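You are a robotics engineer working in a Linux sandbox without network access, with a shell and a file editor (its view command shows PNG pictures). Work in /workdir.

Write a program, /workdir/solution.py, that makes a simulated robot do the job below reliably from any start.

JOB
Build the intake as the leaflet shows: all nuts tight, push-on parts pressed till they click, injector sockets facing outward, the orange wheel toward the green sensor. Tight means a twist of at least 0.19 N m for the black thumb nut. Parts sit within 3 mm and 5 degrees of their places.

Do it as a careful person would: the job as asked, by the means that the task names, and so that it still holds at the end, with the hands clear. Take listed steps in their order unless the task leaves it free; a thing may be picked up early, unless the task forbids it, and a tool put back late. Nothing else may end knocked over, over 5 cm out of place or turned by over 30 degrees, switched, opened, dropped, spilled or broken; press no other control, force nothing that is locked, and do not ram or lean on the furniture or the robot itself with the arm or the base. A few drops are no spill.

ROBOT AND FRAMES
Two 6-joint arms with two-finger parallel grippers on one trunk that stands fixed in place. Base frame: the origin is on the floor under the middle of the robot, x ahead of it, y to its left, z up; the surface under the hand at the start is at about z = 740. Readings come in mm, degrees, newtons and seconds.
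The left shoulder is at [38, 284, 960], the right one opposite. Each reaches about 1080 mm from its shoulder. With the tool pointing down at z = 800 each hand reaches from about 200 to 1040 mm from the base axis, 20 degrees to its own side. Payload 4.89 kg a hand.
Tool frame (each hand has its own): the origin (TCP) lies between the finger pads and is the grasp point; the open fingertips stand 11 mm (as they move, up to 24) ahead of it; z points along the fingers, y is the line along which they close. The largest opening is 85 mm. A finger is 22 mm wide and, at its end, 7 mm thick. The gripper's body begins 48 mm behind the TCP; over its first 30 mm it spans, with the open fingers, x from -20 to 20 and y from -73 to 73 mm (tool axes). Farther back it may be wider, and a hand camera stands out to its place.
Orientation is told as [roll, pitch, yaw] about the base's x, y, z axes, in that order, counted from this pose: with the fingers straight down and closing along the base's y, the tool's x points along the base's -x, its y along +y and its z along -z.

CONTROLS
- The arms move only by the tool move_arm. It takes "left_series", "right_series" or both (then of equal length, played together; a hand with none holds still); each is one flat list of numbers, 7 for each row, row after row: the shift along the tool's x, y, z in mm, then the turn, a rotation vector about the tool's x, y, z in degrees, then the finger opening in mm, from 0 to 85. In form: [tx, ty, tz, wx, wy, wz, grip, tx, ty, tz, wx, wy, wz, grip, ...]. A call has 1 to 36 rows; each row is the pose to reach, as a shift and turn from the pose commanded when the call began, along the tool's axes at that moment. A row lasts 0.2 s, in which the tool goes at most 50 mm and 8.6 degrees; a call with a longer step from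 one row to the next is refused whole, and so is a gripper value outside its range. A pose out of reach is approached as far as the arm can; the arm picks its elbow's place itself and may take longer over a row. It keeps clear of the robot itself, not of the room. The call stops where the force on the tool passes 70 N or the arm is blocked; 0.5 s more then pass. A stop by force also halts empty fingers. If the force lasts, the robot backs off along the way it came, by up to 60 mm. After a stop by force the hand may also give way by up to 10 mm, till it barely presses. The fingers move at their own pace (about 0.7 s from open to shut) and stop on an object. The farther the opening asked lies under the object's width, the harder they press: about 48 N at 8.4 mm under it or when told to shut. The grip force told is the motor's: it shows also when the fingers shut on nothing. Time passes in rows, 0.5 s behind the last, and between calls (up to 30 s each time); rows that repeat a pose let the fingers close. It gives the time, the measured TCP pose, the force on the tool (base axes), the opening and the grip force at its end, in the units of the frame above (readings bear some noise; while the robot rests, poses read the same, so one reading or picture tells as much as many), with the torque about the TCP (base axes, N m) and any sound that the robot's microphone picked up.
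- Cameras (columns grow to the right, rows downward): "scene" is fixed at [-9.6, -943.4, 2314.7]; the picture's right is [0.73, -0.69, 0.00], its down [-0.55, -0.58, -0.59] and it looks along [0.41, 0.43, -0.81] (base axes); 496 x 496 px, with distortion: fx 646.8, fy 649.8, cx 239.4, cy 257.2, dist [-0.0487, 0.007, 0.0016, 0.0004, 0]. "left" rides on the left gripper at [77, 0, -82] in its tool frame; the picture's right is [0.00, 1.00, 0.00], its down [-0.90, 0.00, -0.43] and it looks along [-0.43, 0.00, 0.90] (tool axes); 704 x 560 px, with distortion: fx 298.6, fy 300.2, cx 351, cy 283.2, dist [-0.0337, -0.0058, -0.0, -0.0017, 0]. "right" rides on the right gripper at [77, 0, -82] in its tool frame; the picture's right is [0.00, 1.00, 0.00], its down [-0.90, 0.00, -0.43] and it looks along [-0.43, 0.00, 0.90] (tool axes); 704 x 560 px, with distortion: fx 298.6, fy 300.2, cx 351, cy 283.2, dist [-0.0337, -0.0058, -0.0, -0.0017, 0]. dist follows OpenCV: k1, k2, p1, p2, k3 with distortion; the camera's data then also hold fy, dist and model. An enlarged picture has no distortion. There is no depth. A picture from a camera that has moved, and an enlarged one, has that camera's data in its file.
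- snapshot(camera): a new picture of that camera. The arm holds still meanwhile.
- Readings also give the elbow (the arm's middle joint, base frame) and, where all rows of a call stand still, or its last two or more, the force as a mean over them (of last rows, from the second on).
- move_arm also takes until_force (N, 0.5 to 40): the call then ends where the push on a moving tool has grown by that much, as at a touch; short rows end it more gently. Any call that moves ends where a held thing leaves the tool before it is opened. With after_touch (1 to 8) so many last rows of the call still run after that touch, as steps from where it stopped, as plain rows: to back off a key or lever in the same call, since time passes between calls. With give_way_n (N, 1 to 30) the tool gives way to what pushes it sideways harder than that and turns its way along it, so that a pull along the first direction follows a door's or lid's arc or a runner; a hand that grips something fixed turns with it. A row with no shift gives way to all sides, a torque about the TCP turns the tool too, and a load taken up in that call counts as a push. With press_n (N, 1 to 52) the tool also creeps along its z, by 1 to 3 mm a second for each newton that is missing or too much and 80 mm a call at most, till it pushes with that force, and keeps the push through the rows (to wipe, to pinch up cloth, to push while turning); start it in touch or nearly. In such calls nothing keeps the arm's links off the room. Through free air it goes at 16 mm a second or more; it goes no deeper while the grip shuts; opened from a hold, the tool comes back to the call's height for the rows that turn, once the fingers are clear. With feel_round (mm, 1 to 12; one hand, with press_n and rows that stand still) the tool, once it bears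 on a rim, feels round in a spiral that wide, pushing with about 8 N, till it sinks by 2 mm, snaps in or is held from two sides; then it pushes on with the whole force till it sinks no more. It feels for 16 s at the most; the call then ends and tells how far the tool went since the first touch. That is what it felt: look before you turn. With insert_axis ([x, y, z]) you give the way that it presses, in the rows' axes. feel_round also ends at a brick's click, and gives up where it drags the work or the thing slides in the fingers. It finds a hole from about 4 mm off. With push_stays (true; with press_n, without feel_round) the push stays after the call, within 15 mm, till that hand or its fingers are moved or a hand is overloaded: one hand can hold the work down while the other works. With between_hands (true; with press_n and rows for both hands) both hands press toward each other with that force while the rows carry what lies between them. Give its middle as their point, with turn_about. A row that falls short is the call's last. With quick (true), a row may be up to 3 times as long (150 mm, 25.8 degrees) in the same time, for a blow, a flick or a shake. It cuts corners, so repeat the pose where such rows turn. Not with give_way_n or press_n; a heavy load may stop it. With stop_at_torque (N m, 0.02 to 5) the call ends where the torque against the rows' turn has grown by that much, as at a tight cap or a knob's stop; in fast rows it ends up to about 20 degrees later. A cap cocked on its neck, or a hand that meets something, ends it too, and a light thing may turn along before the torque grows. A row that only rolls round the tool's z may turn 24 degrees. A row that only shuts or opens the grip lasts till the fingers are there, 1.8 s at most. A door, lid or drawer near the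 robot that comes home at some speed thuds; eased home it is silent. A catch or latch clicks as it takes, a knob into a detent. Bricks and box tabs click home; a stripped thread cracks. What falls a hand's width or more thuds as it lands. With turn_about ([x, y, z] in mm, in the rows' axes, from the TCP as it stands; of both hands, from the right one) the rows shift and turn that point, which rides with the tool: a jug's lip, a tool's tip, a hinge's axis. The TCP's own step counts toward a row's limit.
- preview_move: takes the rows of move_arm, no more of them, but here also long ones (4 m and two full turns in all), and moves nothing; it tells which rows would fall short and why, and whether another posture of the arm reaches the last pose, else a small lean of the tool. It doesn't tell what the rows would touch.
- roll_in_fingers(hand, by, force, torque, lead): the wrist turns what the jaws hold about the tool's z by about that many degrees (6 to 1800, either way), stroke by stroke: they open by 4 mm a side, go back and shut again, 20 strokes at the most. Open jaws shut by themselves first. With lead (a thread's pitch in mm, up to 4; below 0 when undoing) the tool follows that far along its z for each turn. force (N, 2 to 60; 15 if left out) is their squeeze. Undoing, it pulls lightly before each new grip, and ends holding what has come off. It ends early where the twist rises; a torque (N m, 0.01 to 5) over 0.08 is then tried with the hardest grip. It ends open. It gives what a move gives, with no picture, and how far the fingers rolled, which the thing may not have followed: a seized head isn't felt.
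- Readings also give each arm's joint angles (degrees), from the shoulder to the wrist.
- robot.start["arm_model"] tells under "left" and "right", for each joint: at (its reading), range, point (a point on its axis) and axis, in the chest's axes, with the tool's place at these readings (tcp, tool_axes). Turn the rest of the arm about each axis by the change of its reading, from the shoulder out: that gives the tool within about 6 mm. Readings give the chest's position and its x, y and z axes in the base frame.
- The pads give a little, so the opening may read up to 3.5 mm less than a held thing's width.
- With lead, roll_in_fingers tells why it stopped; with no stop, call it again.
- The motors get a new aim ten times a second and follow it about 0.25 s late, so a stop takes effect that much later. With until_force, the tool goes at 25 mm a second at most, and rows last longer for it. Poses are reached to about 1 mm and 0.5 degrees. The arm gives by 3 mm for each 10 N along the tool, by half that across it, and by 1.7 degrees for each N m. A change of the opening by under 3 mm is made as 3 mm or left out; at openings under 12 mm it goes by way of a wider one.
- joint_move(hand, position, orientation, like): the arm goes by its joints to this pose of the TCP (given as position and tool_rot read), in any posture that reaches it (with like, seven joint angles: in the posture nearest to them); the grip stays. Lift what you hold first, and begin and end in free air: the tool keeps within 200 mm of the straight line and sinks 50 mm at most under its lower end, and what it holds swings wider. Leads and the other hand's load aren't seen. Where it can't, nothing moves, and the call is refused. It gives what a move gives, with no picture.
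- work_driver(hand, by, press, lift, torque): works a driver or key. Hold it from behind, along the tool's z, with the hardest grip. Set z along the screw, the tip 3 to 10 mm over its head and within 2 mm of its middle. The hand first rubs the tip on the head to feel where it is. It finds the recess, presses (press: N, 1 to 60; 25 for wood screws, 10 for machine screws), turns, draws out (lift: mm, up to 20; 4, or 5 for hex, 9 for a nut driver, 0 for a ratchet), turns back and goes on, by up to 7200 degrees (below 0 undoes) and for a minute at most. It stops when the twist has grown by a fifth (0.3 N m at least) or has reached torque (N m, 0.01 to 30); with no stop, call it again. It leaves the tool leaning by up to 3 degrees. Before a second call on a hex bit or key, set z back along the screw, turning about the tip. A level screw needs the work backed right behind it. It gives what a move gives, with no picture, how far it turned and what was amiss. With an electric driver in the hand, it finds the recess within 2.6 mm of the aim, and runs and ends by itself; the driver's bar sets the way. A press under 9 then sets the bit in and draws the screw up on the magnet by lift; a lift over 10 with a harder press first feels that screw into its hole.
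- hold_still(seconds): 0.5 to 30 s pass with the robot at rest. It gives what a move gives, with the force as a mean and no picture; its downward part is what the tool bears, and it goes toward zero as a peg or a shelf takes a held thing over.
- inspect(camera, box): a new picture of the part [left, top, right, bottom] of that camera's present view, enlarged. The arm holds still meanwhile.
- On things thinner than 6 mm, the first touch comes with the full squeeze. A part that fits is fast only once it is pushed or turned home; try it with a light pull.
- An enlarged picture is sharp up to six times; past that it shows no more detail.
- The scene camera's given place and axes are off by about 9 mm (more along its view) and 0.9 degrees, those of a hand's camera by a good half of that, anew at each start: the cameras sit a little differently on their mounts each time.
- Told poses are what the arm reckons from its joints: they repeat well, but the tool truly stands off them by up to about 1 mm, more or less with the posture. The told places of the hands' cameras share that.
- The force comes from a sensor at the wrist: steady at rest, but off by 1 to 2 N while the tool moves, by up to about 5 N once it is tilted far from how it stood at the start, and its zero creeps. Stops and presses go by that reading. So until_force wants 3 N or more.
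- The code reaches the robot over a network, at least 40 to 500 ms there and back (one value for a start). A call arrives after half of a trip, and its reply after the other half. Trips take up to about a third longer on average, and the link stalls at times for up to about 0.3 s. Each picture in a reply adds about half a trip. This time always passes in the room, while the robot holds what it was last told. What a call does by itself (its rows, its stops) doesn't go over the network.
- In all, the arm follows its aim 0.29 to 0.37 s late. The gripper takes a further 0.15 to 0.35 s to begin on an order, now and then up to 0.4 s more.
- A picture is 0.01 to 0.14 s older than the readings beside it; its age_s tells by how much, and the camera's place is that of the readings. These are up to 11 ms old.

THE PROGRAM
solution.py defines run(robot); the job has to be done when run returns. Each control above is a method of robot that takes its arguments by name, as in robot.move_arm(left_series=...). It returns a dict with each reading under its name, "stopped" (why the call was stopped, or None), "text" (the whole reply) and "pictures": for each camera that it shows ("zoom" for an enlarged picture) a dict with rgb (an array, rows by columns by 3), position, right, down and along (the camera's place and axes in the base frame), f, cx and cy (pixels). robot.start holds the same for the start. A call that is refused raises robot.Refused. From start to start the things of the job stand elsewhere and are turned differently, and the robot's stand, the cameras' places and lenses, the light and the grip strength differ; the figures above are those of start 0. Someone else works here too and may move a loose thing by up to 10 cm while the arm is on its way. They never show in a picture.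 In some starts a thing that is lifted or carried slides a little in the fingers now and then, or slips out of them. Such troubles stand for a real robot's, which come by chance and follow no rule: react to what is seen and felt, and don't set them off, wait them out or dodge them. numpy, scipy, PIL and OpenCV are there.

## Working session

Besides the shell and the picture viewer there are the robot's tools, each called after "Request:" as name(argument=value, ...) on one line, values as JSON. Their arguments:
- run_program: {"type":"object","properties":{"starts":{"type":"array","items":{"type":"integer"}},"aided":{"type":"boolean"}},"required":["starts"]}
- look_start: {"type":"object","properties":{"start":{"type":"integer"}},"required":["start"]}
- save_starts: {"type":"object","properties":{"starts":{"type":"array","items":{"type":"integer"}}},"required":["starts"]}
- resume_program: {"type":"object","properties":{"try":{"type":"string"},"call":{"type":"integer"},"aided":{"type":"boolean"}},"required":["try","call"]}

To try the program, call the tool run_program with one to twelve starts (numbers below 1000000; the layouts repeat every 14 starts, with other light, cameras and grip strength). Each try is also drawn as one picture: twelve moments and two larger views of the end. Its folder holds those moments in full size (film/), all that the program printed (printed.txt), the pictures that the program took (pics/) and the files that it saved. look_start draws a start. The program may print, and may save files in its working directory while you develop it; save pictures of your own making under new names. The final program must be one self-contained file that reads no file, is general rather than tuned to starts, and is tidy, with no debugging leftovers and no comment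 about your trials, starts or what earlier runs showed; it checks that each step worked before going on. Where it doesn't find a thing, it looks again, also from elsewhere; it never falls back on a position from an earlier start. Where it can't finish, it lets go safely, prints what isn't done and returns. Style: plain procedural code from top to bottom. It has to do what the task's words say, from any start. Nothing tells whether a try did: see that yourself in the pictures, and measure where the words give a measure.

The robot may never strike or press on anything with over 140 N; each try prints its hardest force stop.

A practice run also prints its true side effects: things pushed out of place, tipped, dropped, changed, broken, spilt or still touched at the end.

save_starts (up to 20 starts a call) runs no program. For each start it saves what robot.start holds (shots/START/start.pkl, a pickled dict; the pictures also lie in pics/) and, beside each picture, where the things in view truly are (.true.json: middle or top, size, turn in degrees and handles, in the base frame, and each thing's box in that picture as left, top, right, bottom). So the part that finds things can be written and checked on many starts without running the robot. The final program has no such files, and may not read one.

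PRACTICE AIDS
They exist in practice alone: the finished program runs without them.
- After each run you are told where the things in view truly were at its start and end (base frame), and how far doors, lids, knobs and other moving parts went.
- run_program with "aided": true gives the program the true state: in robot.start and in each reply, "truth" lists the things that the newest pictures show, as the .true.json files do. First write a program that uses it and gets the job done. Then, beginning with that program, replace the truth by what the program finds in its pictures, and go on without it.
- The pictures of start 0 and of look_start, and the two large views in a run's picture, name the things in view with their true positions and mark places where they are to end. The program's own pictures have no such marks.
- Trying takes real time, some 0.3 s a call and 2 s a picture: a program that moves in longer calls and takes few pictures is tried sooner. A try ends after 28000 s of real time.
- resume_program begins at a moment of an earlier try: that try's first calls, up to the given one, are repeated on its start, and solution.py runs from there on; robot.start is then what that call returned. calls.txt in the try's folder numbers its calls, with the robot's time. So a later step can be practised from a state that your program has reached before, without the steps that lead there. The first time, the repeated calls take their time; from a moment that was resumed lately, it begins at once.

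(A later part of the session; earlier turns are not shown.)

```bash
cd /workdir && cat src/00_header.py src/10_geometry.py src/20_shapes.py src/30_arm.py
```

```text
"""Build the intake as its leaflet shows.

The hand cameras find each part by its colours and measure it by its edges. A planner chooses the
hand and the hold, if need be by way of the other hand or the table. Each part is lined up with its
seat by sight, pressed or screwed home by force, and looked at again once it is let go.
Lengths are in mm and angles in degrees; a pose is a 4 x 4 matrix.
"""
import contextlib
import functools
import itertools

import cv2
import numpy as np
from scipy.spatial.transform import Rotation

TABLE = 740.0

# ---------------------------------------------------------------- geometry

X, Y, Z = np.eye(3)
inv = np.linalg.inv
norm = np.linalg.norm


def unit(v):
    v = np.asarray(v, float)
    return v / np.maximum(norm(v, axis=-1, keepdims=True), 1e-9)


def rot(degrees):
    """The rotation matrices of one or more rotation vectors."""
    return Rotation.from_rotvec(np.radians(degrees)).as_matrix()


def rotvec(R):
    return np.degrees(Rotation.from_matrix(R[..., :3, :3]).as_rotvec())


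def pose(p=(0, 0, 0), R=np.eye(3)):
    T = np.zeros(np.broadcast_shapes(np.shape(p)[:-1], np.shape(R)[:-2]) + (4, 4))
    T[..., :3, :3], T[..., :3, 3], T[..., 3, 3] = R, p, 1
    return T


def turn(degrees):
    return pose(R=rot(degrees))


def spins(step):
    return turn(np.arange(0, 360, step)[:, None] * Z)


def shifted(T, by):
    return pose(T[..., :3, 3] + by, T[..., :3, :3])


def pairs(A, B):
    """The product of each pose of A with each pose of B."""
    return (A.reshape(-1, 1, 4, 4) @ B.reshape(1, -1, 4, 4)).reshape(-1, 4, 4)


def apply(T, points):
    if T.ndim == 2:
        return np.asarray(points, float) @ T[:3, :3].T + T[:3, 3]
    return points @ T[:, :3, :3].swapaxes(1, 2) + T[:, None, :3, 3]


def angle(a, b):
    return np.degrees(np.arccos(np.clip((unit(a) * unit(b)).sum(-1), -1, 1)))


def heading(v):
    return np.degrees(np.arctan2(v[1], v[0]))


def aligning(a, b):
    """The smallest rotation that takes direction a to direction b."""
    return rot(unit(np.cross(a, b)) * angle(a, b))


def outline(half_x, half_y, corner=0):
    """Corners of a rounded rectangle, a circle if all three measures are equal."""
    if corner == 0:
        return np.array([[1, 1], [-1, 1], [-1, -1], [1, -1]]) * [half_x, half_y]
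    if half_x == half_y == corner:
        a = np.radians(np.arange(0, 360, 10))
        return corner * np.c_[np.cos(a), np.sin(a)]
    a = np.radians(np.arange(4)[:, None] * 90 + np.linspace(0, 90, 7)).ravel()
    centres = np.repeat(outline(half_x - corner, half_y - corner), 7, axis=0)
    return centres + corner * np.c_[np.cos(a), np.sin(a)]


def solid(colour, low, high, z0, z1, at=np.eye(4)):
    """A convex piece between two outlines at the heights z0 and z1 of the frame `at`."""
    a, b = apply(at, np.c_[low, np.full(len(low), z0)]), apply(at, np.c_[high, np.full(len(high), z1)])
    normals = np.vstack([unit(np.cross(np.roll(a, -1, 0) - a, b - a)), -at[:3, 2], at[:3, 2]])
    offsets = (normals * np.vstack([a, a[0], b[0]])).sum(1)
    centre = (a + b).mean(0) / 2
    return dict(colour=colour, rings=(a, b), normals=normals, offsets=offsets, centre=centre,
                radius=norm(np.vstack([a, b]) - centre, axis=1).max())


def block(colour, xs, ys, zs, corner=0, taper=0):
    half = np.array([xs[1] - xs[0], ys[1] - ys[0]]) / 2
    at = pose([np.mean(xs), np.mean(ys), 0])
    return [solid(colour, outline(*half, corner), outline(*(half - taper), corner), *zs, at)]


def bar(colour, start, end, half_x, half_y):
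    section, way = outline(half_x, half_y), np.subtract(end, start)
    return [solid(colour, section, section, -half_y, norm(way) + half_y, pose(start, aligning(Z, way)))]


def lathe(colour, profile, at=(0, 0, 0), axis=Z):
    """The pieces of a turned shape, from its (height, radius) profile."""
    frame = pose(at, aligning(Z, axis))
    return [solid(colour, outline(r0, r0, r0), outline(r1, r1, r1), z0, z1, frame)
            for (z0, r0), (z1, r1) in zip(profile, profile[1:]) if z1 > z0]


def disc(colour, radius, at, facing=1):
    """A patch of colour on a face that looks up (1) or down (-1)."""
    return [dict(colour=colour, at=np.array(at, float), size=radius, normal=Z * facing)]


def ring(colour, radius, at, facing=1):
    """A disc with a sharp rim, such as a hole."""
    return [dict(disc(colour, radius, at, facing)[0], hole=np.c_[outline(radius, radius, radius), np.zeros(36)] + at)]


def edge_samples(pieces, step):
    """Points on all edges: place, direction and the normals of the two faces that meet there."""
    rows = []
    for piece in pieces:
        if 'hole' in piece:
            a = piece['hole'][::1 if piece['size'] > 3 * step else 2]
            n = np.tile(piece['normal'], (len(a), 1))
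            rows.append(np.stack([a, unit(np.roll(a, -1, 0) - np.roll(a, 1, 0)), n, n], 1))
        if 'rings' not in piece:
            continue
        (a, b), n = piece['rings'], piece['normals']
        sides = n[:-2]
        for start, end, n1, n2 in ((a, np.roll(a, -1, 0), sides, sides * 0 + n[-2]),
                                   (b, np.roll(b, -1, 0), sides, sides * 0 + n[-1]),
                                   (a, b, sides, np.roll(sides, 1, 0))):
            steps = norm(end - start, axis=1) / step
            marks = np.cumsum(steps) if end is not b else np.cumsum(np.ceil(steps))
            s = np.arange(0.5, marks[-1])
            i = np.searchsorted(marks, s)
            t = (marks[i] - s) / np.diff(marks, prepend=0)[i]
            rows.append(np.stack([end[i] + (start - end)[i] * t[:, None], unit(end - start)[i], n1[i], n2[i]], 1))
    return np.concatenate(rows)


def depth_in(pieces, points):
    """How far each point lies inside the pieces; below zero outside."""
    return np.max([(p['offsets'] - points @ p['normals'].T).min(1) for p in pieces], axis=0)


def surface_samples(pieces, step):
    """Points spread over the outer surface, with their normals and colours."""
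    solids = [p for p in pieces if 'rings' in p]
    random = np.random.default_rng(0)
    points, normals, colours = [], [], []
    for piece in solids:
        a, b = piece['rings']
        a2, b2, count = np.roll(a, -1, 0), np.roll(b, -1, 0), len(a)
        triangles = np.concatenate([np.stack(t, 1) for t in (
            (a, a2, b), (a2, b2, b), (a, a2, a * 0 + a.mean(0)), (b, b2, b * 0 + b.mean(0)))])
        faces = np.r_[np.arange(count), np.arange(count), [count] * count, [count + 1] * count]
        area = np.cumsum(norm(np.cross(*(triangles[:, 1:] - triangles[:, :1]).swapaxes(0, 1)), axis=1)) / 2
        i = np.searchsorted(area, np.arange(0.5 * step ** 2, area[-1], step ** 2))
        points.append((random.dirichlet([1, 1, 1], len(i))[:, :, None] * triangles[i]).sum(1))
        normals.append(piece['normals'][faces[i]])
        colours += [piece['colour']] * len(i)
    points, normals, colours = np.vstack(points), np.vstack(normals), np.array(colours, dtype=object)
    for piece in pieces:
        if 'rings' not in piece:
            offset = points - piece['at']
            colours[(abs(offset[:, 2]) < 0.1) & (norm(offset, axis=1) < piece['size'])] = piece['colour']
    outer = depth_in(solids, points + 0.2 * normals) < 0
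    return points[outer], normals[outer], colours[outer]


def hidden(solids, points, eye):
    """Which of the points the solids hide from the eye."""
    result = np.zeros(len(points), bool)
    rays = eye - points
    directions = unit(rays)
    for piece in solids:
        offset = piece['centre'] - points
        along = np.maximum((offset * directions).sum(1), 0)
        i = np.flatnonzero(~result & ((offset ** 2).sum(1) - along ** 2 < piece['radius'] ** 2))
        if len(i):
            room = piece['offsets'] - 0.15 - points[i] @ piece['normals'].T
            rate = rays[i] @ piece['normals'].T + 1e-9
            t = room / rate
            result[i] = np.where(rate < 0, t, 0).max(1).clip(0) < np.where(rate > 0, t, 1).min(1).clip(None, 1)
    return result
# ---------------------------------------------------------------- the kit
# Each part's frame lies in the middle of its underside, turned as it is when fitted.
# The base's x points from the injector bosses to the tray, its y to the left.

ROW = (96, 32, -32, -96)
BOSS_X = -78
RAIL_STUDS = [(-106, 64), (-106, -64)]
COVER_STUDS = [(-16, 168), (-16, -168)]


def base_pieces():
    pieces = block('steel', (-121, 51.5), (-185, 185), (0, 10))
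    pieces += block('slate', (-44, 44), (-138, 138), (42.5, 46.5), 17)
    for y in ROW:
        pieces += lathe('slate', [(10, 13), (26, 13)], (BOSS_X, y, 0)) + ring('dark', 6.2, (BOSS_X, y, 26))
        pieces += lathe('dark', [(10, 23.7), (16, 23.7), (16, 21.5), (42.5, 21.5)], (0, y, 0))
        pieces += ring('dark', 18.2, (0, y, 46.5))
    for s in (1, -1):
        pieces += block('slate', sorted((s * 40, s * 44)), (-121, 121), (46.5, 62))
        pieces += block('slate', (-27, 27), sorted((s * 134, s * 138)), (46.5, 62))
    for studs, top in ((RAIL_STUDS, 80.4), (COVER_STUDS, 62.2)):
        tip = top + (12.2 if studs is RAIL_STUDS else 10.3)
        for x, y in studs:
            pieces += lathe('steel', [(10, 7), (top, 7), (top, 3), (tip - 2, 3), (tip, 1.8)], (x, y, 0))
    return pieces


def cover_pieces():
    pieces = block('dark', (-44, 44), (-134.5, 134.5), (0, 42), 19, 11)
    pieces += lathe('steel', [(42, 24), (48, 24), (48, 20), (56.5, 20), (58, 18.6)]) + ring('dark', 14.8, (0, 0, 58))
    pieces += block('steel', (-11, 11), (68, 96), (42, 45)) + lathe('steel', [(45, 3.4), (51, 3.4), (52, 2.4)], (0, 82, 0))
    pieces += lathe('brass', [(42, 10), (45, 10), (45, 4.9), (52, 4.9), (53, 3.9)], (0, -82, 0))
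    for x, y in COVER_STUDS:
        pieces += block('steel', (x - 11, x + 11), sorted((y * 0.77, y * 178 / 168)), (0, 4)) + ring('dark', 3.4, (x, y, 4))
    return pieces


def rail_pieces():
    pieces = block('red', (-9.5, 9.5), (-110, 110), (9.7, 27))
    pieces += lathe('blue', [(-133, 4), (-129.5, 5.8), (-118, 5.8), (-118, 7.6), (116, 7.6)], (0, 0, 18), Y)
    for y in ROW:
        pieces += lathe('red', [(0, 9), (9.7, 9)], (0, y, 0))
    for _, y in RAIL_STUDS:
        pieces += block('red', (-38, -9), (y - 10, y + 10), (20.5, 27), 2) + ring('dark', 3.5, (-28, y, 27))
    return pieces


def trumpet_pieces(wall, mouth, core, top):
    return (lathe(wall, [(0, 17.7), (8, 17.7), (8, 21), (11, 21), (11, 18), (top - 12, 18), (top - 4, 20.3)])
            + lathe(mouth, [(top - 4, 20.3), (top - 2, 25), (top, 25)]) + ring(mouth, 22, (0, 0, top))
            + disc(core, 13, (0, 0, top)) + disc(core, 14, (0, 0, 0), -1))


PIECES = {
    'base': base_pieces(),
    'cover': cover_pieces(),
    'rail': rail_pieces(),
    'leaflet': [solid('white', outline(94, 213) + (94, 0), outline(2, 213) + (154, 0), 0, 263)],
    'holder': block('white', (-92, 92), (-20, 20), (0, 14))
    + [ring('slate', 6.8, (x, 0, 14))[0] for x in (-69, -23, 23, 69)],
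    'injector': lathe('chrome', [(0, 4.7), (1.3, 6), (10, 6), (10, 8.5), (21, 8.5)])
    + lathe('yellow', [(21, 8.5), (38, 8.5), (40, 7)]) + lathe('chrome', [(40, 5), (50.6, 5), (52, 3.7)])
    + block('dark', (-18.8, -6), (-6.3, 6.3), (26, 37)),
    'nut': lathe('dark', [(0, 7.2), (4.2, 7.2), (4.2, 11.6), (14.3, 11.6), (15, 11)]) + ring('dark', 4.1, (0, 0, 15))
    + ring('dark', 4.1, (0, 0, 0), -1),
    'blue trumpet': trumpet_pieces('blue', 'blue', 'blue', 54),
    'silver trumpet': trumpet_pieces('mirror', 'steel', 'chrome', 36),
    'green sensor': lathe('brass', [(0, 9.5), (9, 9.5)]) + lathe('green', [(9, 8.5), (24, 8.5), (26, 7)])
    + ring('dark', 4.5, (0, 0, 26)) + ring('dark', 5.2, (0, 0, 0), -1),
    'grey sensor': block('slate', (-10, 10), (-14, 14), (0, 10), 1.7) + block('slate', (-10, 10), (-14, 14), (10, 16), 1.7)
    + block('slate', (-10, 10), (-14, 14), (16, 16.8), 1.7, 1.2) + block('dark', (-4.4, 4.4), (-6, 6), (16.8, 25), 1)
    + ring('dark', 3.8, (0, 0, 0), -1),
    'restrictor': lathe('white', [(0, 24.5), (13.4, 24.5), (17.4, 19.1), (39.4, 13.7), (44.2, 14.6), (49.2, 23.3), (52.3, 23.3),
                                  (52.3, 20), (60.5, 20), (62, 18.6)]) + ring('steel', 21.5, (0, 0, 0), -1)
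    + ring('steel', 15.8, (0, 0, 62)),
    'throttle': lathe('mirror', [(0, 24.3), (26.3, 24.3)]) + lathe('steel', [(26.3, 19.8), (34.7, 19.8), (36.2, 18.4)])
    + disc('steel', 25, (0, 0, 26.3)) + ring('brass', 15.2, (0, 0, 36.2)) + lathe('orange', [(-34.2, 12), (-28.6, 12)], (0, 0, 16.8), Y),
    'filter': lathe('dark', [(0, 24.9), (11, 24.9), (11, 28.6), (15, 28.6)]) + lathe('maroon', [(15, 27.6), (51, 22.6)])
    + lathe('mirror', [(51, 23.2), (54, 23.2)]),
}

# How a thing can rest on the table, as (tilt of its axis, spin about it); the likeliest come first.
UPRIGHT, UPSIDE_DOWN = (0, 0), (180, 0)
RESTS = {
    'injector': [(tilt, spin) for tilt in (90, 78, 102) for spin in (97, -97)] + [(63, 180), UPRIGHT],
    'nut': [UPRIGHT, UPSIDE_DOWN, (90, 0)],
    'rail': [UPRIGHT, UPSIDE_DOWN, (90, 0), (35, 180)],
    'blue trumpet': [UPRIGHT, UPSIDE_DOWN, (85, 0)],
    'silver trumpet': [UPRIGHT, UPSIDE_DOWN, (81, 0)],
    'green sensor': [(93, 0), UPRIGHT, UPSIDE_DOWN],
    'grey sensor': [(90, 0), (90, 90), UPRIGHT],
    'restrictor': [(91, 0), UPRIGHT, UPSIDE_DOWN],
    'throttle': [UPRIGHT, UPSIDE_DOWN, (90, 25), (90, 155), (90, -45), (90, -135)],
    'filter': [UPRIGHT, UPSIDE_DOWN, (98, 0)],
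}
# These have to point the right way; their last piece, the socket or the wheel, shows it.
MARKED = ('injector', 'throttle')
ROUND = ('nut', 'blue trumpet', 'silver trumpet', 'green sensor', 'restrictor', 'filter')


def fingertip(opening):
    """How far the fingertips stand ahead of the TCP."""
    return np.sqrt(57.15 ** 2 - (opening / 2 - 6.4) ** 2) - 33.3


def pad_pieces(opening):
    pieces, h, tip = [], opening / 2, fingertip(opening)
    for s in (1, -1):
        for inner, outer in ((0, 1.4), (1.4, 6.6)):
            pieces += block('steel', (-11, 11), sorted((s * (h + inner), s * (h + outer))), (tip - 37.5, tip - 3.7))
        pieces += [solid('steel', outline(11, 3.3), outline(7, 3.3), tip - 3.7, tip, pose(s * (h + 3.3) * Y))]
    return pieces


@functools.lru_cache(None)
def gripper_pieces(opening):
    pieces, h, tip = pad_pieces(opening), opening / 2, fingertip(opening)
    for s in (1, -1):
        knuckle, heel = (0, s * (h + 7.5), tip - 42.5), (0, s * (h + 25), tip - 48.5)
        pieces += block('dark', (-8, 8), sorted((s * (h + 6.6), s * (h + 13.2))), (tip - 42, tip - 10))
        pieces += bar('dark', knuckle, heel, 14, 6.5) + bar('dark', (0, s * 13, -77), knuckle, 17.5, 6.3)
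        pieces += bar('dark', (0, s * 58, -75), heel, 14, 8)
    return pieces + block('dark', (-20, 20), (-38, 38), (-80, -48))


WRIST_PIECES = (lathe('dark', [(-190, 41), (-80, 38), (-70, 30)]) + block('dark', (-57, -35), (-20, 20), (-125, -83))
                + block('dark', (35, 75), (-7, 7), (-124, -93)) + block('dark', (64, 102), (-15, 15), (-113, -75)))


@functools.lru_cache(None)
def model(kind):
    """What the cameras and the planner need to know about one kind of thing."""
    pieces = PIECES[kind]
    solids = [p for p in pieces if 'rings' in p]
    corners = np.vstack([r for p in solids for r in p['rings']])
    centre = (corners.min(0) + corners.max(0)) / 2
    radius = norm(corners - centre, axis=1).max()
    points, normals, colours = surface_samples(pieces, radius / 30)
    random = np.random.default_rng(0)
    shares = {c: np.mean(colours == c) for c in sorted(set(colours))}
    chance = np.array([shares[c] for c in colours]) ** -0.5
    spots = random.choice(len(points), 120, replace=False, p=chance / chance.sum())
    outward = unit(random.normal(size=(70, 3)))
    tips = corners[(corners @ outward.T).argmax(0)]
    rests = np.array([turn(tilt * Y) @ turn(spin * Z) for tilt, spin in RESTS.get(kind, [UPRIGHT])])
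    rests = rests @ pose(-centre)
    return dict(solids=solids, corners=corners, centre=centre, radius=radius, skin=points, skin_normals=normals,
                edges=edge_samples(pieces, min(3.01, 0.5 + radius / 50)),
                spots=points[spots], normals=normals[spots], colours=[list(SHADES).index(c) for c in colours[spots]],
                tips=tips, halo=tips + (3 + radius / 25) * outward, outward=outward,
                rests=shifted(rests, -apply(rests, corners)[..., 2].min(1)[:, None] * Z))


def skin_points(kind, most):
    skin = model(kind)['skin']
    return skin[::1 + len(skin) // most]
# ---------------------------------------------------------------- the arms

world = {}
DOWN = np.diag([-1.0, 1, -1])
JOINT_LOW, JOINT_HIGH = np.array([[-160, -90, 8, -58, 15, -170], [160, 105, 156, 265, 165, 170]])
BALL_RADII = np.array([65, 65, 60, 50, 50, 55, 55, 55, 55, 35, 70, 45])


class Trouble(Exception):
    """A step did not work."""


def dot(a, b):
    return (a * b).sum(-1)


def swung(ahead, pitch):
    return ahead * np.sin(pitch)[..., None] + Z * np.cos(pitch)[..., None]


def joints_for(hand, T):
    """The joint angles for tool poses; the elbow reads zero where a pose is out of reach."""
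    side, x, z = hand['side'], T[..., :3, 0], T[..., :3, 2]
    wrist = T[..., :3, 3] - 242 * z - hand['shoulder']
    pan = np.arctan2(wrist[..., 1], wrist[..., 0]) + side * np.arcsin(134 / norm(wrist[..., :2], axis=-1).clip(134))
    ahead = np.stack([np.cos(pan), np.sin(pan), 0 * pan], -1)
    across = np.cross(Z, ahead)
    link = unit(np.cross(z, across))
    out, up = dot(wrist - 100 * link, ahead), (wrist - 100 * link)[..., 2]
    elbow = np.arccos(np.clip((out ** 2 + up ** 2 - 425 ** 2 - 392 ** 2) / (2 * 425 * 392), -1, 1))
    lift = np.arctan2(out, up) - np.arctan2(392 * np.sin(elbow), 425 + 392 * np.cos(elbow))
    return np.degrees(np.stack([-side * pan, lift, elbow, lift + elbow + np.arctan2(link[..., 2], dot(link, ahead)),
                                np.arccos(np.clip(-side * dot(z, across), -1, 1)),
                                np.arctan2(side * dot(x, np.cross(z, link)), -dot(x, link))], -1))


def arm_at(hand, joints):
    """The tool poses for joint angles, and the centres of the balls that stand for the arm."""
    side, (pan, lift, elbow, bend, swing, roll) = hand['side'], np.radians(np.moveaxis(joints, -1, 0))
    ahead = np.stack([np.cos(pan), -side * np.sin(pan), 0 * pan], -1)
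    inward = -side * np.cross(Z, ahead)
    knee = hand['shoulder'] + 425 * swung(ahead, lift)
    forearm, link = 392 * swung(ahead, lift + elbow), swung(ahead, lift + elbow - bend + np.pi / 2)
    wrist = knee + forearm + 134 * inward + 100 * link
    z = side * np.cross(link, inward) * np.sin(swing)[..., None] + inward * np.cos(swing)[..., None]
    x = side * np.cross(z, link) * np.sin(roll)[..., None] - link * np.cos(roll)[..., None]
    balls = [(hand['shoulder'] + knee) / 2 + 138 * inward, knee + 138 * inward, knee, knee + 0.4 * forearm,
             knee + 0.7 * forearm, knee + forearm, wrist - 100 * link, wrist, wrist + 100 * z,
             wrist + 148 * z + 83 * x, wrist + 180 * z, wrist + 235 * z]
    return pose(wrist + 242 * z, np.stack([x, np.cross(z, x), z], -1)), np.stack(balls, -2)


def in_range(joints, slack=0):
    return ((joints > JOINT_LOW - slack) & (joints < JOINT_HIGH + slack)).all(-1)


def arm_balls(hand, T):
    return arm_at(hand, joints_for(hand, T))[1]


def arm_gap(a, b, count=len(BALL_RADII)):
    """The least distance between two arms, by their first `count` balls."""
    gaps = norm(a[..., :, None, :] - b[..., None, :, :], axis=-1) - BALL_RADII[:, None] - BALL_RADII
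    gaps[..., count:, count:] = np.inf
    return gaps.min((-1, -2))


def shoulder_gap(hand, balls):
    """The least distance between an arm and the housing of the other shoulder."""
    return (norm(balls - [50, -350 * hand['side'], 960], axis=-1) - BALL_RADII).min(-1) - 175


def other(hand):
    return next(h for h in world['hands'] if h is not hand)


def take_readings(reply):
    world['clicks'] += 'snap' in (reply.get('heard') or '')
    for hand in world['hands']:
        name = hand['name']
        axes = Rotation.from_euler('xyz', reply[name + '_tool_rot'], degrees=True).as_matrix() @ DOWN
        hand.update(tool=pose(reply[name + '_position'], axes), opening=reply[name + '_gripper_width'],
                    squeeze=reply[name + '_grip_force'], force=np.array(reply.get(name + '_mean force') or reply[name + '_contact_force']))
    return reply


def has_lost(hand):
    return hand['held'] is not None and (hand['opening'] < hand['width'] - 8 or hand['squeeze'] < 5)


def between(A, B, shares):
    shares = np.asarray(shares)[..., None]
    return pose(A[:3, 3] + shares * (B - A)[:3, 3], A[:3, :3] @ rot(shares * rotvec(inv(A) @ B)))


def line(A, B, step=30):
    """Rows along the straight way from one pose to another."""
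    count = int(max(norm((B - A)[:3, 3]) / step, norm(rotvec(inv(A) @ B)) / 7)) + 1
    return between(A, B, np.arange(1, count + 1) / count)


def joint_way(hand, A, B, step):
    """Rows along which all joints turn evenly from one pose to another."""
    poses = arm_at(hand, np.linspace(joints_for(hand, A), joints_for(hand, B), 400))[0]
    steps = inv(poses[:-1]) @ poses[1:]
    rows = np.cumsum(np.maximum(norm(steps[:, :3, 3], axis=1) / step, norm(rotvec(steps), axis=1) / 7))
    return np.concatenate([poses[np.searchsorted(rows, np.arange(1, rows[-1]))], [B]])


def send(hand, poses, **options):
    """Play poses as rows. Gives the reason if the robot stopped on the way."""
    for start in range(0, len(poses), 24):
        batch = np.array(poses[start:start + 24])
        steps = inv(hand['aim']) @ batch
        rows = np.c_[steps[:, :3, 3], rotvec(steps), np.full(len(steps), hand['grip'])]
        reply = take_readings(world['robot'].move_arm(**{hand['name'] + '_series': rows.ravel().tolist()}, **options))
        hand['aim'] = hand['tool'] if reply['stopped'] else batch[-1]
        if has_lost(hand):
            raise Trouble(f'the {hand["held"]["kind"]} slipped out')
        if reply['stopped']:
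            return reply['stopped']
    return None


def glide(hand, poses):
    """Move through free air, and bring the reckoned aim in line with the readings."""
    length = norm((poses[-1] - hand['aim'])[:3, 3]) + 3 * norm(rotvec(inv(hand['aim']) @ poses[-1]))
    stopped = send(hand, [*poses, poses[-1]])
    miss = norm((hand['tool'] - poses[-1])[:3, 3])
    hand['aim'] = between(hand['aim'], hand['tool'], min(1, 0.35 + length / 200 + (miss > 3)))
    if miss > 15 and not stopped:
        hand['unreached'].append(poses[-1])
    if miss > 15 or stopped:
        raise Trouble(f'the {hand["name"]} arm did not get through: {stopped}')


def move_straight(hand, T, step=20):
    try:
        glide(hand, line(hand['aim'], T, step))
    except Trouble as trouble:
        if 'left the tool' not in str(trouble):
            raise
        glide(hand, line(hand['aim'], T, step))


def feel_to(hand, T, force):
    """Move slowly towards a pose. Tells whether the hand touched something on the way."""
    return send(hand, line(hand['aim'], T, 4), until_force=force) is not None


def feel_down(hand, T, force):
    """Move slowly towards a pose till a touch holds the hand up. Gives the way that is left."""
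    left = np.inf
    while feel_to(hand, T, force):
        before, left = left, norm((hand['tool'] - T)[:3, 3])
        if left < 2 or left > before - 1.5:
            return left
    return 0


def set_grip(hand, opening):
    if abs(opening - hand['grip']) > 0.5:
        hand['grip'] = float(np.clip(opening, 0, 85))
        send(hand, [hand['aim']] * 5)
```

```bash
cd /workdir && cat src/40_vision.py src/45_finding.py
```

```text
# ---------------------------------------------------------------- vision

CAMERA = pose([76.7, 0, -82], rot(-25.55 * Y) @ rot(90 * Z))

# Each shade as log(red / green), log(blue / green) and log(brightness), all against the table's wood.
SHADES = {
    'wood': (0, 0, 0), 'shadow': (0.02, -0.03, -0.45), 'dark': (-0.07, 0.19, -1.15), 'slate': (-0.1, 0.22, -0.5),
    'steel': (-0.09, 0.19, -0.1), 'white': (-0.07, 0.16, 0.3), 'red': (0.95, 0.1, -0.3), 'maroon': (0.9, 0.2, -1),
    'blue': (-0.45, 0.72, -0.3), 'green': (-0.65, -0.3, -0.45), 'yellow': (0.13, -0.8, 0), 'orange': (0.5, -0.7, -0.25),
    'brass': (0.02, -0.36, -0.4), 'felt': (-0.36, -0.03, -0.2), 'chrome': (-0.1, 0.22, -0.5),
    'mirror': (-0.09, 0.19, -0.1),
}
SHADE_POINTS = np.array(list(SHADES.values()), np.float32) * np.float32([1, 1, 0.3])
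UNSEEN = len(SHADES)
AGREEMENT = 2 * np.exp(-((SHADE_POINTS[:, None] - SHADE_POINTS) ** 2).sum(2) / 0.1) - 1
AGREEMENT[:, :2] = -1, -0.7
AGREEMENT[-2:, :2] = (-0.6, 0.4), (0, 0.3)
# The shades that a piece of each shade may show; the dull slate never shines like steel.
EXPLAINS = np.pad(AGREEMENT > 0.3, (0, 1))
EXPLAINS[list(SHADES).index('slate'), :UNSEEN] &= SHADE_POINTS[:, 2] < -0.1
# After the shades come UNSEEN, and the shades once more for pixels that a known thing accounts for.
AGREEMENT = np.c_[AGREEMENT, np.zeros(UNSEEN), np.minimum(AGREEMENT, 0.2)]
BARE = np.r_[1, 1, np.full(UNSEEN - 2, -1), 0, np.ones(UNSEEN)]


def told_camera(picture):
    axes = np.column_stack([picture[k] for k in ('right', 'down', 'along')])
    return pose(picture['position'], Rotation.from_matrix(axes).as_matrix())


def make_view(picture, hand):
    """A picture without distortion, with the poses of its camera and of the tool."""
    rgb, f, centre = picture['rgb'], picture['f'], np.array([picture['cx'], picture['cy']])
    if picture.get('dist') is not None:
        given, wanted = (np.array([[f, 0, centre[0]], [0, fy, centre[1]], [0, 0, 1]]) for fy in (picture['fy'], f))
        rgb = cv2.undistort(rgb, given, np.array(picture['dist'], float), None, wanted)
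    tool = told_camera(picture) @ inv(hand['told mount'])
    return dict(rgb=rgb, f=f, centre=centre, camera=tool @ hand['mount'], tool=tool, grippers=[])


def project(view, points):
    local = (points - view['camera'][:3, 3]) @ view['camera'][:3, :3]
    return local[..., :2] * (view['f'] / np.maximum(local[..., 2:], 1)) + view['centre']


def inside(view, pixels, margin=0):
    return ((pixels >= margin) & (pixels < np.subtract(view['rgb'].shape[1::-1], margin))).all(-1)


def lookup(view, image, points):
    """The values of an image with an UNSEEN border at the pixels of the points."""
    pixels = project(view, points) + 0.5
    rows, columns = (np.clip(pixels[..., 1 - k], 0, image.shape[k] - 1).astype(int) for k in (0, 1))
    return image[rows, columns]


def blot_out(view, image, solids, T, margin, shade=UNSEEN):
    """Paint over what the solids cover."""
    for piece in solids:
        points = apply(T, np.vstack(piece['rings']))
        if ((points - view['camera'][:3, 3]) @ view['camera'][:3, 2]).min() > 10:
            hull = cv2.convexHull(project(view, points).round().astype(np.int32))
            cv2.fillConvexPoly(image, hull, shade)
            cv2.polylines(image, [hull], True, shade, 2 * margin + 1)


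def shades(view):
    """The shade of each pixel; UNSEEN at the border and on the grippers."""
    if 'shades' not in view:
        logs = np.log(cv2.blur(view['rgb'], (3, 3)).astype(np.float32) + 2)
        r, g, b = logs[::4, ::4].reshape(-1, 3).T
        wooden = (abs(r - g - 0.19) < 0.15) & (abs(g - b - 0.38) < 0.17) & (g > 4.2)
        if wooden.mean() > 0.03:
            world['wood'] = np.median(np.c_[r, g, b][wooden], axis=0)
        r, g, b = cv2.split(logs - world['wood'])
        features = np.dstack([r - g, b - g, 0.3 * np.maximum(np.maximum(r, g), b)])
        image = (features @ SHADE_POINTS.T - (SHADE_POINTS ** 2).sum(1) / 2).argmax(2).astype(np.uint8)
        image[:2] = image[-2:] = image[:, :2] = image[:, -2:] = UNSEEN
        for solids, T in view['grippers']:
            blot_out(view, image, solids, T, 3)
        view['shades'] = image
    return view['shades']


def unexplained(view, known):
    """The shades of a view without the things that are known."""
    image = shades(view).copy()
    for thing in known:
        blot_out(view, image, model(thing['kind'])['solids'], thing['pose'], 1)
    return image


def discounted(view, known):
    """The shades of a view, marked where they are those of the topmost large or small known piece at their place."""
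    seen = shades(view)
    large, small = np.full((2, *seen.shape), UNSEEN, np.uint8)
    pieces = [(piece, thing['pose']) for thing in known for piece in model(thing['kind'])['solids']]
    for piece, T in sorted(pieces, key=lambda item: apply(item[1], item[0]['centre'])[2]):
        blot_out(view, large if piece['radius'] > 60 else small, [piece], T, 1, list(SHADES).index(piece['colour']))
    return np.where(EXPLAINS[large, seen] | EXPLAINS[small, seen], seen + UNSEEN + 1, seen)


def colour_scores(kind, poses, views, images):
    """For each pose, how well the thing's colours and the bare table around it match: -1 to 1."""
    m = model(kind)
    centres = (poses @ np.r_[m['centre'], 1])[:, :3]
    sums = np.zeros((4, len(poses)))
    for view, image in zip(views, images):
        shown = np.flatnonzero(inside(view, project(view, centres), -40))
        for i in np.array_split(shown, 1 + len(shown) // 1000):
            way = view['camera'][:3, 3] - centres[i]
            near = np.minimum(1.5, 350 / norm(way, axis=1)) ** 2
            way = np.einsum('nij,ni->nj', poses[i, :3, :3], unit(way))
            shade = lookup(view, image, apply(poses[i], m['spots']))
            facing = np.maximum(way @ m['normals'].T, 0)
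            weight = facing * (shade != UNSEEN) * (near / facing.sum(1))[:, None]
            sums[:2, i] += (weight * AGREEMENT[m['colours'], shade]).sum(1), weight.sum(1)
            shade = lookup(view, image, apply(poses[i], m['halo']))
            weight = (abs(way @ m['outward'].T) < 0.3) * (shade != UNSEEN) * near[:, None] / 21
            sums[2:, i] += (weight * BARE[shade]).sum(1), weight.sum(1)
    seen = sums[1] / (sums[1] + 0.2)
    return seen * (0.7 * sums[0] / (sums[1] + 1e-6) + 0.3 * sums[2] / (sums[3] + 0.1))


def same_pose(kind, A, B, mm, degrees):
    centre = np.r_[model(kind)['centre'], 1]
    turned = angle(A[..., :3, 2], B[..., :3, 2])
    if kind not in ROUND:
        spun = angle(A[..., :3, 0], B[..., :3, 0])
        turned = np.maximum(turned, np.minimum(spun, 180 - spun) if kind in ('grey sensor', 'holder') else spun)
    return (norm((A - B) @ centre, axis=-1) < mm) & (turned < degrees)


def places_on_table(step):
    (x0, y0), (x1, y1) = world['table']
    return np.stack(np.meshgrid(np.arange(x0, x1, step), np.arange(y0, y1, step), TABLE), -1).reshape(-1, 3)


def colour_search(kind, views, images, allowed, rests, count, per_place):
    """The best-matching different poses of a thing at rest on the table, with their scores."""
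    m = model(kind)
    step = 2.5 + m['radius'] / 20
    main = list(SHADES).index('yellow') if kind == 'injector' else np.bincount(m['colours']).argmax()
    places = places_on_table(step)
    places = places[allowed(places)]
    probes = places + apply(rests[0], m['centre'])
    votes, voters = np.zeros((2, len(places)))
    for view, image in zip(views, images):
        mask = cv2.morphologyEx((AGREEMENT[main][image] > 0.3).astype(np.uint8), cv2.MORPH_OPEN, np.ones((3, 3)))
        width = int(view['f'] / 350 * (4 + (25 if 'trumpet' in kind else m['radius'] / 5)))
        seen = lookup(view, image, probes) != UNSEEN
        votes += seen * lookup(view, cv2.dilate(mask, np.ones((width, width))), probes)
        voters += seen
    places = places[(votes > 0.5 * voters) | (voters < (kind == 'leaflet'))]
    symmetric = [kind in ROUND and abs(rest[2, 2]) > 0.99 for rest in rests]
    turned = np.concatenate([pairs(spins(360 if s else 12 if step > 5 else 20), r) for r, s in zip(rests, symmetric)])
    poses = pairs(pose(places), turned[turned[:, 0, 0] > 0.85] if kind == 'leaflet' else turned)
    scores = colour_scores(kind, poses, views, images)
    found, random = [], np.random.default_rng(0)
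    while len(poses) and len(found) < count:
        T = poses[scores.argmax()]
        crowded = sum(same_pose(kind, earlier, T, m['radius'], 181) for _, earlier in found) + 1 >= per_place
        kept = ~same_pose(kind, poses, T, *((m['radius'], 181) if crowded else (2.5 * step, 45)))
        poses, scores = poses[kept], scores[kept]
        for scale in (1, 0.6, 0.3):
            jitter = np.r_[[[0, 0, 0]], random.uniform(-scale, scale, (60, 3))]
            centre = apply(T, m['centre'])
            tried = pose(centre + jitter * [step, step, 0], rot(12 * jitter[:, 2:] * Z)) @ pose(-centre) @ T
            tried_scores = colour_scores(kind, tried, views, images)
            T = tried[tried_scores.argmax()]
        found.append((tried_scores.max(), T))
    return found


def visible_edges(m, T, view, known):
    """The edge samples of a model that a view shows."""
    eye, edges = view['camera'][:3, 3], m['edges']
    way = apply(inv(T), eye) - edges[:, 0]
    a, b, bend = ((u * v).sum(1) for u, v in ((way, edges[:, 2]), (way, edges[:, 3]), (edges[:, 2], edges[:, 3])))
    edges = edges[(a * b < 0) | ((a > 0) & (b > 0) & ((bend < 0.8) | (bend > 0.99999)))]
    edges = edges[inside(view, project(view, apply(T, edges[:, 0])), 8)]
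    edges = edges[::1 + len(edges) // 900]
    for solids, at in [(m['solids'], T)] + view['grippers'] + [(model(t['kind'])['solids'], t['pose']) for t in known]:
        edges = edges[~hidden(solids, apply(inv(at) @ T, edges[:, 0]), apply(inv(at), eye))]
    return edges


def tone(view):
    if 'tone' not in view:
        view['tone'] = cv2.GaussianBlur(np.sqrt(view['rgb'].astype(np.float32)), (0, 0), 0.8)
    return view['tone']


def edge_scores(edges, poses, view, tolerance):
    """For each pose, how well the edges lie on edges of the picture that run the same way."""
    u, v = (cv2.Sobel(tone(view), -1, k, 1 - k, scale=1 / 8) for k in (1, 0))
    u, v = (cv2.transform(product, np.ones((1, 3))) for product in (u * u - v * v, 2 * u * v))
    size = cv2.magnitude(u, v) + 1e-6
    size /= np.minimum(np.sqrt(size) / 0.4, 1)
    blur = 0.5 + tolerance * view['f'] / norm(apply(poses[0], edges[0, 0]) - view['camera'][:3, 3])
    field = cv2.GaussianBlur(cv2.merge([u / size, v / size]), (0, 0), blur).view(np.complex64)[..., 0]
    scores = []
    for batch in np.array_split(poses, 1 + len(poses) // 1000):
        points = apply(batch, edges[:, 0])
        way = (project(view, apply(batch, edges[:, 0] + 0.1 * edges[:, 1])) - project(view, points)) @ [1, 1j]
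        scores.append(-(lookup(view, field, points) * way.conj() / way).real.mean(1))
    return np.concatenate(scores)


def edge_offsets(view, points, directions, reach):
    """The direction across each edge, how far along it the picture has an edge, and how clearly."""
    rays = points - view['camera'][:3, 3]
    across = unit(np.cross(directions, rays))
    pixels = project(view, points)
    normal = (project(view, points + 0.1 * across) - pixels) * 10
    scale = norm(normal, axis=1)
    normal /= scale[:, None]
    half = max(3.0, reach * np.median(scale))
    stride = max(0.5, half / 20)
    s = np.arange(-half - 2 * stride, half + 2.1 * stride, stride)
    line = pixels[:, None] + s[:, None] * normal[:, None]
    profile = sum(cv2.remap(tone(view), (line + k * normal[:, None, ::-1] * [1, -1]).astype(np.float32), None,
                            cv2.INTER_LINEAR, borderMode=cv2.BORDER_REPLICATE) for k in (-2, 0, 2)) / 3
    slope = norm(profile[:, 2:] - profile[:, :-2], axis=2) / max(1, stride)
    before, middle, after, s = slope[:, :-2], slope[:, 1:-1], slope[:, 2:], s[2:-2]
    merit = (middle > before) * (middle >= after) * np.minimum(middle, 0.5) * np.exp(-1.5 * (s / half) ** 2)
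    best = np.arange(len(points)), merit.argmax(1)
    peak = (before - after)[best] / np.minimum((before - 2 * middle + after)[best], -1e-6) / 2
    offset = s[best[1]] + stride * np.clip(peak, -1, 1)
    return across, offset / scale, np.clip(middle[best] / 0.4, 0, 1) * (merit[best] > 0.08), scale


def descend(m, T, expected, give, axes, views, edges, reaches):
    """Move a pose onto the edges in the views, held near the expected one; gives it and its quality."""
    frame = np.kron(np.eye(2), axes)
    stiffness = frame @ np.diag(np.asarray(give, float) ** -2) @ frame.T
    count = max(40, sum(len(e) for e in edges))
    for reach in reaches:
        centre = apply(T, m['centre'])
        drift = np.r_[centre - apply(expected, m['centre']), rotvec(T[:3, :3] @ expected[:3, :3].T)]
        normal, right, quality = stiffness.copy(), -stiffness @ drift, 0
        for view, samples in zip(views, edges):
            if len(samples):
                points = apply(T, samples[:, 0])
                across, offset, strength, scale = edge_offsets(view, points, samples[:, 1] @ T[:3, :3].T, reach)
                rows = np.c_[across, np.radians(np.cross(points - centre, across))]
                weight = 700 / count * strength / (1 + (offset / np.maximum(0.4 * reach, 0.6 / scale)) ** 2)
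                normal += rows.T @ (rows * weight[:, None])
                right += rows.T @ (offset * weight)
                quality += (strength * np.exp(-(offset / np.maximum(0.35, 0.9 / scale)) ** 2)).sum() / count
        step = np.linalg.solve(normal, right)
        T = pose(centre + step[:3], rot(step[3:])) @ pose(-centre) @ T
    return T, quality


def fit_edges(m, expected, views, give, known=(), axes=np.eye(3), count=0, tolerance=0.5):
    """The pose that fits the edges best, and the share of edges that it matches.

    `give` tells how far the thing may have shifted and turned, along and about `axes`. Besides the
    expected pose, `count` poses within twice that range are tried; one has to be right to the `tolerance`.
    """
    edges = [visible_edges(m, expected, view, known) for view in views]
    starts = [expected]
    if count:
        moves = np.random.default_rng(0).uniform(-2, 2, (count, 6)) * give @ np.kron(np.eye(2), axes.T)
        centre = apply(expected, m['centre'])
        poses = pose(centre + moves[:, :3], rot(moves[:, 3:])) @ pose(-centre) @ expected
        scores = np.zeros(count)
        for view, samples in zip(views, edges):
            if len(samples) > 10:
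                scores += len(samples) * edge_scores(samples[::1 + len(samples) // 120], poses, view, tolerance)
        starts += list(poses[np.argsort(-scores)[:6]])
    few = [e[::1 + len(e) // 250] for e in edges]
    rough = [descend(m, T, expected, give, axes, views, few, np.geomspace(4 * tolerance, 0.8, 4)) for T in starts]
    T = max(rough, key=lambda fit: fit[1])[0]
    edges = [visible_edges(m, T, view, known) for view in views]
    return descend(m, T, expected, give, axes, views, edges, (1, 0.7, 0.6, 0.5))


def fit_spin(m, T, view, known):
    """Turn a part about its axis till its socket or wheel lies on the edges in the view, and fit it anew."""
    mark = dict(m, edges=edge_samples(m['solids'][-1:], 0.5), centre=m['solids'][-1]['centre'] * Z)
    T = fit_edges(mark, T, [view], (0.15, 0.15, 0.15, 0.05, 0.05, 8), known, T[:3, :3], 200, 0.4)[0]
    return fit_edges(m, T, [view], (0.2, 0.2, 0.2, 0.1, 0.1, 1.5), known, T[:3, :3])


def fit_likely(kind, expected, view, narrow, wide, known=(), axes=np.eye(3), **changes):
    """Fit a part that is likely close to the expected pose; a pose farther off has to match clearly better."""
    m, spin = dict(model(kind), **changes), 7 if kind in MARKED else 0.4
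    close, far = (fit_edges(m, expected, [view], (*give, spin), known, axes, count)
                  for give, count in ((narrow, 1500), (wide, 12000)))
    T, quality = far if far[1] > close[1] + 0.1 else close
    return fit_spin(m, T, view, known) if kind in MARKED else (T, quality)


def camera_mount(view, opening, give, count):
    """Where the camera truly sits on its hand, from a picture of the finger pads."""
    pads, eye = pad_pieces(opening), view['camera']
    m = dict(solids=pads, edges=edge_samples([p for p in pads if p['radius'] > 15], 0.5), centre=CAMERA[:3, 3])
    T, quality = fit_edges(m, view['tool'], [view], (give, give, 1.8 * give, 0.25, 0.25, 0.25), (), eye[:3, :3], count)
    return inv(T) @ eye, quality
# ---------------------------------------------------------------- finding the things

KIT = {'base': 1, 'leaflet': 1, 'cover': 1, 'holder': 1, 'rail': 1, 'blue trumpet': 2, 'filter': 1, 'injector': 4,
       'green sensor': 1, 'restrictor': 1, 'throttle': 1, 'silver trumpet': 2, 'grey sensor': 1, 'nut': 4}
LEAST_MERIT = {'base': 0.75, 'leaflet': 0.6, 'cover': 0.6, 'injector': 0.55, 'throttle': 0.7, 'filter': 0.7}
GOOD_FIT = 0.5


def find_table(views):
    """The lowest and highest x and y of the table top, as far as the views show it."""
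    grid = np.stack(np.meshgrid(np.arange(250, 1400, 5.0), np.arange(-1100, 1100, 5.0), TABLE, indexing='ij'), -1)[:, :, 0]
    seen = np.array([lookup(view, shades(view), grid) for view in views])
    wood = ((seen == 0).sum(0) > 0.3 * (seen != UNSEEN).sum(0)).astype(np.uint8)
    labels = cv2.connectedComponents(cv2.morphologyEx(wood, cv2.MORPH_OPEN, np.ones((5, 5))))[1]
    top = grid[(labels > 0) & (np.bincount(labels.ravel())[labels] > 1500)][:, :2]
    return np.percentile(top, [0.2, 99.8], axis=0)


def on_table(points, margin=0):
    low, high = world['table']
    return ((points[..., :2] > low + margin) & (points[..., :2] < high - margin)).all(-1)


def others(thing=None):
    """The things that are not in a hand, but for one."""
    return [t for t in world['things'] if t is not thing and not t.get('hand')]


def centre_of(thing):
    return apply(thing['pose'], model(thing['kind'])['centre'])


def overlap(kind, T, known):
    """How deep a thing at this pose would stand in the known things. The hollow cover has room for the trumpets."""
    m = model(kind)
    points, centre = apply(T, m['spots']), apply(T, m['centre'])
    near = [t for t in known if norm(centre_of(t) - centre) < m['radius'] + model(t['kind'])['radius']
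            and not (kind == 'cover' and 'trumpet' in t['kind'])]
    return max([depth_in(model(t['kind'])['solids'], apply(inv(t['pose']), points)).max() for t in near], default=-1)


def nearest_views(views, kind, T, count):
    """The views that show the most of a thing."""
    points = apply(T, model(kind)['spots'])
    detail = [np.mean(lookup(view, shades(view), points) != UNSEEN) * view['f'] / norm(view['camera'][:3, 3] - T[:3, 3])
              for view in views]
    return [views[i] for i in np.argsort(detail)[::-1][:count] if detail[i] > 0.05]


def on_the_table(kind, T):
    return shifted(T, (TABLE - apply(T, model(kind)['corners'])[:, 2].min()) * Z)


def at_rest(kind, T):
    """Whether a pose is one in which a thing can rest on the bare table."""
    m = model(kind)
    ups = m['rests'][:, 2, :3]
    off = abs(angle(ups, Z) - angle(T[2, :3], Z)) if kind in ROUND else angle(ups, T[2, :3])
    return off.min() < 12 and abs(apply(T, m['corners'])[:, 2].min() - TABLE) < 1


def fit_resting(kind, T, views, known, shift):
    """Fit a thing that rests on the table and lies within about twice `shift` of a pose."""
    m, tilt = model(kind), 0.05 if abs(T[2, 2]) > 0.999 else 3 if kind == 'injector' else 0.7
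    for size in (shift, max(1, shift / 4)):
        give = size, size, 0.1, tilt, tilt, min(8, 100 * size / m['radius'])
        T, quality = fit_edges(m, on_the_table(kind, T), views, give, known, count=600, tolerance=max(0.5, size / 4))
    return on_the_table(kind, T), quality


def fit_perched(kind, T, views, known, shift):
    """Fit a thing that may be tilted any way, at any height."""
    m = model(kind)
    for size in np.maximum(0.7, shift * np.array([1.6, 0.7, 0.3])):
        give = [size] * 3 + [min(12, 120 * size / m['radius'])] * 3
        T, quality = fit_edges(m, T, views, give, known, count=2500, tolerance=max(0.5, size / 2.5))
    return T, quality


def fit_leaflet(T, views):
    """Shift and turn the leaflet till the rim of its front divides the paper from the wood."""
    slope = np.linspace(0, 1, 12)[:, None] * [152, 0, 263]
    rim = np.vstack([np.linspace(-213, 213, 24)[:, None] * Y, slope + 213 * Y, slope - 213 * Y])
    outward = np.repeat([-X, Y, -Y], [24, 12, 12], axis=0)
    for size in (90, 40, 15, 5):
        moves = np.random.default_rng(0).uniform(-size, size, (600, 3))
        poses = T @ pose(moves * [0.4, 1, 0], rot(moves[:, 2:] / 7 * Z))
        T = poses[np.argmax(sum(np.sign(gap) * BARE[lookup(view, shades(view), apply(poses, rim + gap * size * outward))].sum(1)
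                                for view in views for gap in (-0.5, -0.15, 0.15, 0.5)))]
    return T


def ranked(kind, guesses, views, images, known, perched=False):
    """Fit guessed poses by their edges. Gives (merit, share of edges matched, pose) for each, the likeliest first."""
    found = []
    for T in guesses:
        best = nearest_views(views, kind, T, 3)
        if best:
            T, quality = (fit_perched if perched else fit_resting)(kind, T, best, known, 2 + model(kind)['radius'] / 35)
            depth = np.clip(overlap(kind, T, known) - 3, 0, 10)
            doubt = depth / 40 + max(0, GOOD_FIT - quality) if perched else depth / 10
            if not any(t['kind'] == kind and same_pose(kind, T, t['pose'], 12, 181) for t in known):
                found.append((colour_scores(kind, T[None], views, images)[0] + quality - doubt, quality, T))
    return best_first(found)


def best_first(found):
    return sorted(found, key=lambda item: -item[0])


def search(kind, views, known, rests, count):
    """Where things of a kind may lie on the table."""
    images = [unexplained(view, known) for view in views]
    guesses = colour_search(kind, views, images, on_table, rests, count, 3)
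    return ranked(kind, [T for score, T in guesses if score > 0.25], views, images, known)


def search_near(thing, views, known, reach):
    """How a thing may lie on the table close to where it was, trying each way in which it can rest."""
    kind, centre = thing['kind'], centre_of(thing)
    images = [unexplained(view, known) for view in views]
    guesses = []
    for rest in model(kind)['rests']:
        count = 1 if kind in ROUND and abs(rest[2, 2]) > 0.99 else 7 if kind == 'nut' else 3
        guesses += colour_search(kind, views, images, lambda p: norm((p - centre)[:, :2], axis=1) < reach, [rest], count, count)
    least = max([0.25] + [score - 0.22 for score, _ in guesses])
    guesses = [thing['pose']] * int(at_rest(kind, thing['pose'])) + [T for score, T in guesses if score > least]
    return ranked(kind, guesses, views, images, known)


def settled(kind, places, turns, heights):
    """The poses in which a thing, so turned and with its centre over these places, touches what lies below."""
    m = model(kind)
    poses = pose(places * [1, 1, 0], turns) @ pose(-m['centre'])
    points = apply(poses, np.vstack([m['spots'], m['tips']]))
    return shifted(poses, (np.maximum(height_at(heights, points), TABLE) - points[..., 2]).max(1)[:, None] * Z)


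def search_steps(kind):
    """The length and the angle by which the steps of a search are measured."""
    radius = model(kind)['radius']
    return min(radius, 45), min(25, 1800 / radius)


def best_apart(kind, poses, scores, count, per_place):
    """The poses that score best among those that differ clearly."""
    kept, scores, (size, swing) = [], scores.copy(), search_steps(kind)
    while len(kept) < count and scores.max() > -1:
        kept.append(poses[scores.argmax()])
        crowded = same_pose(kind, np.array(kept), kept[-1], size, 181).sum() >= per_place
        scores[same_pose(kind, poses, kept[-1], *((size, 181) if crowded else (size / 3, 1.2 * swing)))] = -1
    return np.array(kept)


def search_perched(thing, views, known, reach):
    """How a thing may lie close to where it was if it is tilted, or lies on other things.

    The wide cover is only sought near upright; it has the base's own colours, so it is told by its edges as well.
    """
    kind, m, random = thing['kind'], model(thing['kind']), np.random.default_rng()
    heights, images = height_map(known), [discounted(view, known) for view in views]
    outlines = [(visible_edges(m, thing['pose'], view, ()), view) for view in views if kind == 'cover']
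    size, swing = search_steps(kind)
    count, margin = int(np.clip(2000 * (reach / size) ** 2, 9000, 36000)), 5 + m['radius'] / 10
    places = centre_of(thing) + random.uniform(-reach, reach, (count, 3))
    turns = rot(random.normal(0, 14, (count, 3))) @ thing['pose'][:3, :3]
    if kind != 'cover':
        resting = rot(random.uniform(0, 360, (count, 1)) * Z) @ random.choice(m['rests'], count)[:, :3, :3]
        turns = random.choice(np.concatenate([turns[::2], resting, Rotation.random(count).as_matrix()]), count)
    kept = np.concatenate([settled(kind, places[i], turns[i], heights) for i in np.array_split(range(count), 10)])
    poses, within_touch = kept[:0], widened(heights, margin)
    for spread in (1, 0.8, 0.6, 0.45, 0.3, 0.2, 0.1, 0):
        poses = np.concatenate([kept, poses])
        scores = colour_scores(kind, poses, views, images)
        for edges, view in outlines:
            if len(edges) > 50:
                scores += 2 * edge_scores(edges[::1 + len(edges) // 150], poses, view, 2 + 2 * spread) / len(views)
        kept = best_apart(kind, poses, scores, *((80, 20) if spread else (12, 6)))
        poses = np.repeat(kept, 40, axis=0)
        centres, moves = (poses @ np.r_[m['centre'], 1])[:, :3], random.normal(0, spread, (2, len(poses), 3))
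        poses = pose(centres + moves[0] * size / 4, rot(swing * moves[1])) @ pose(-centres) @ poses
        points = apply(poses, np.vstack([m['spots'], m['tips']]))
        poses = poses[~clear_of(within_touch, points, margin).all(1) & (points[..., 2].min(1) > TABLE - 3)]
    return ranked(kind, [thing['pose'], *kept], views, images, known, perched=True)
```

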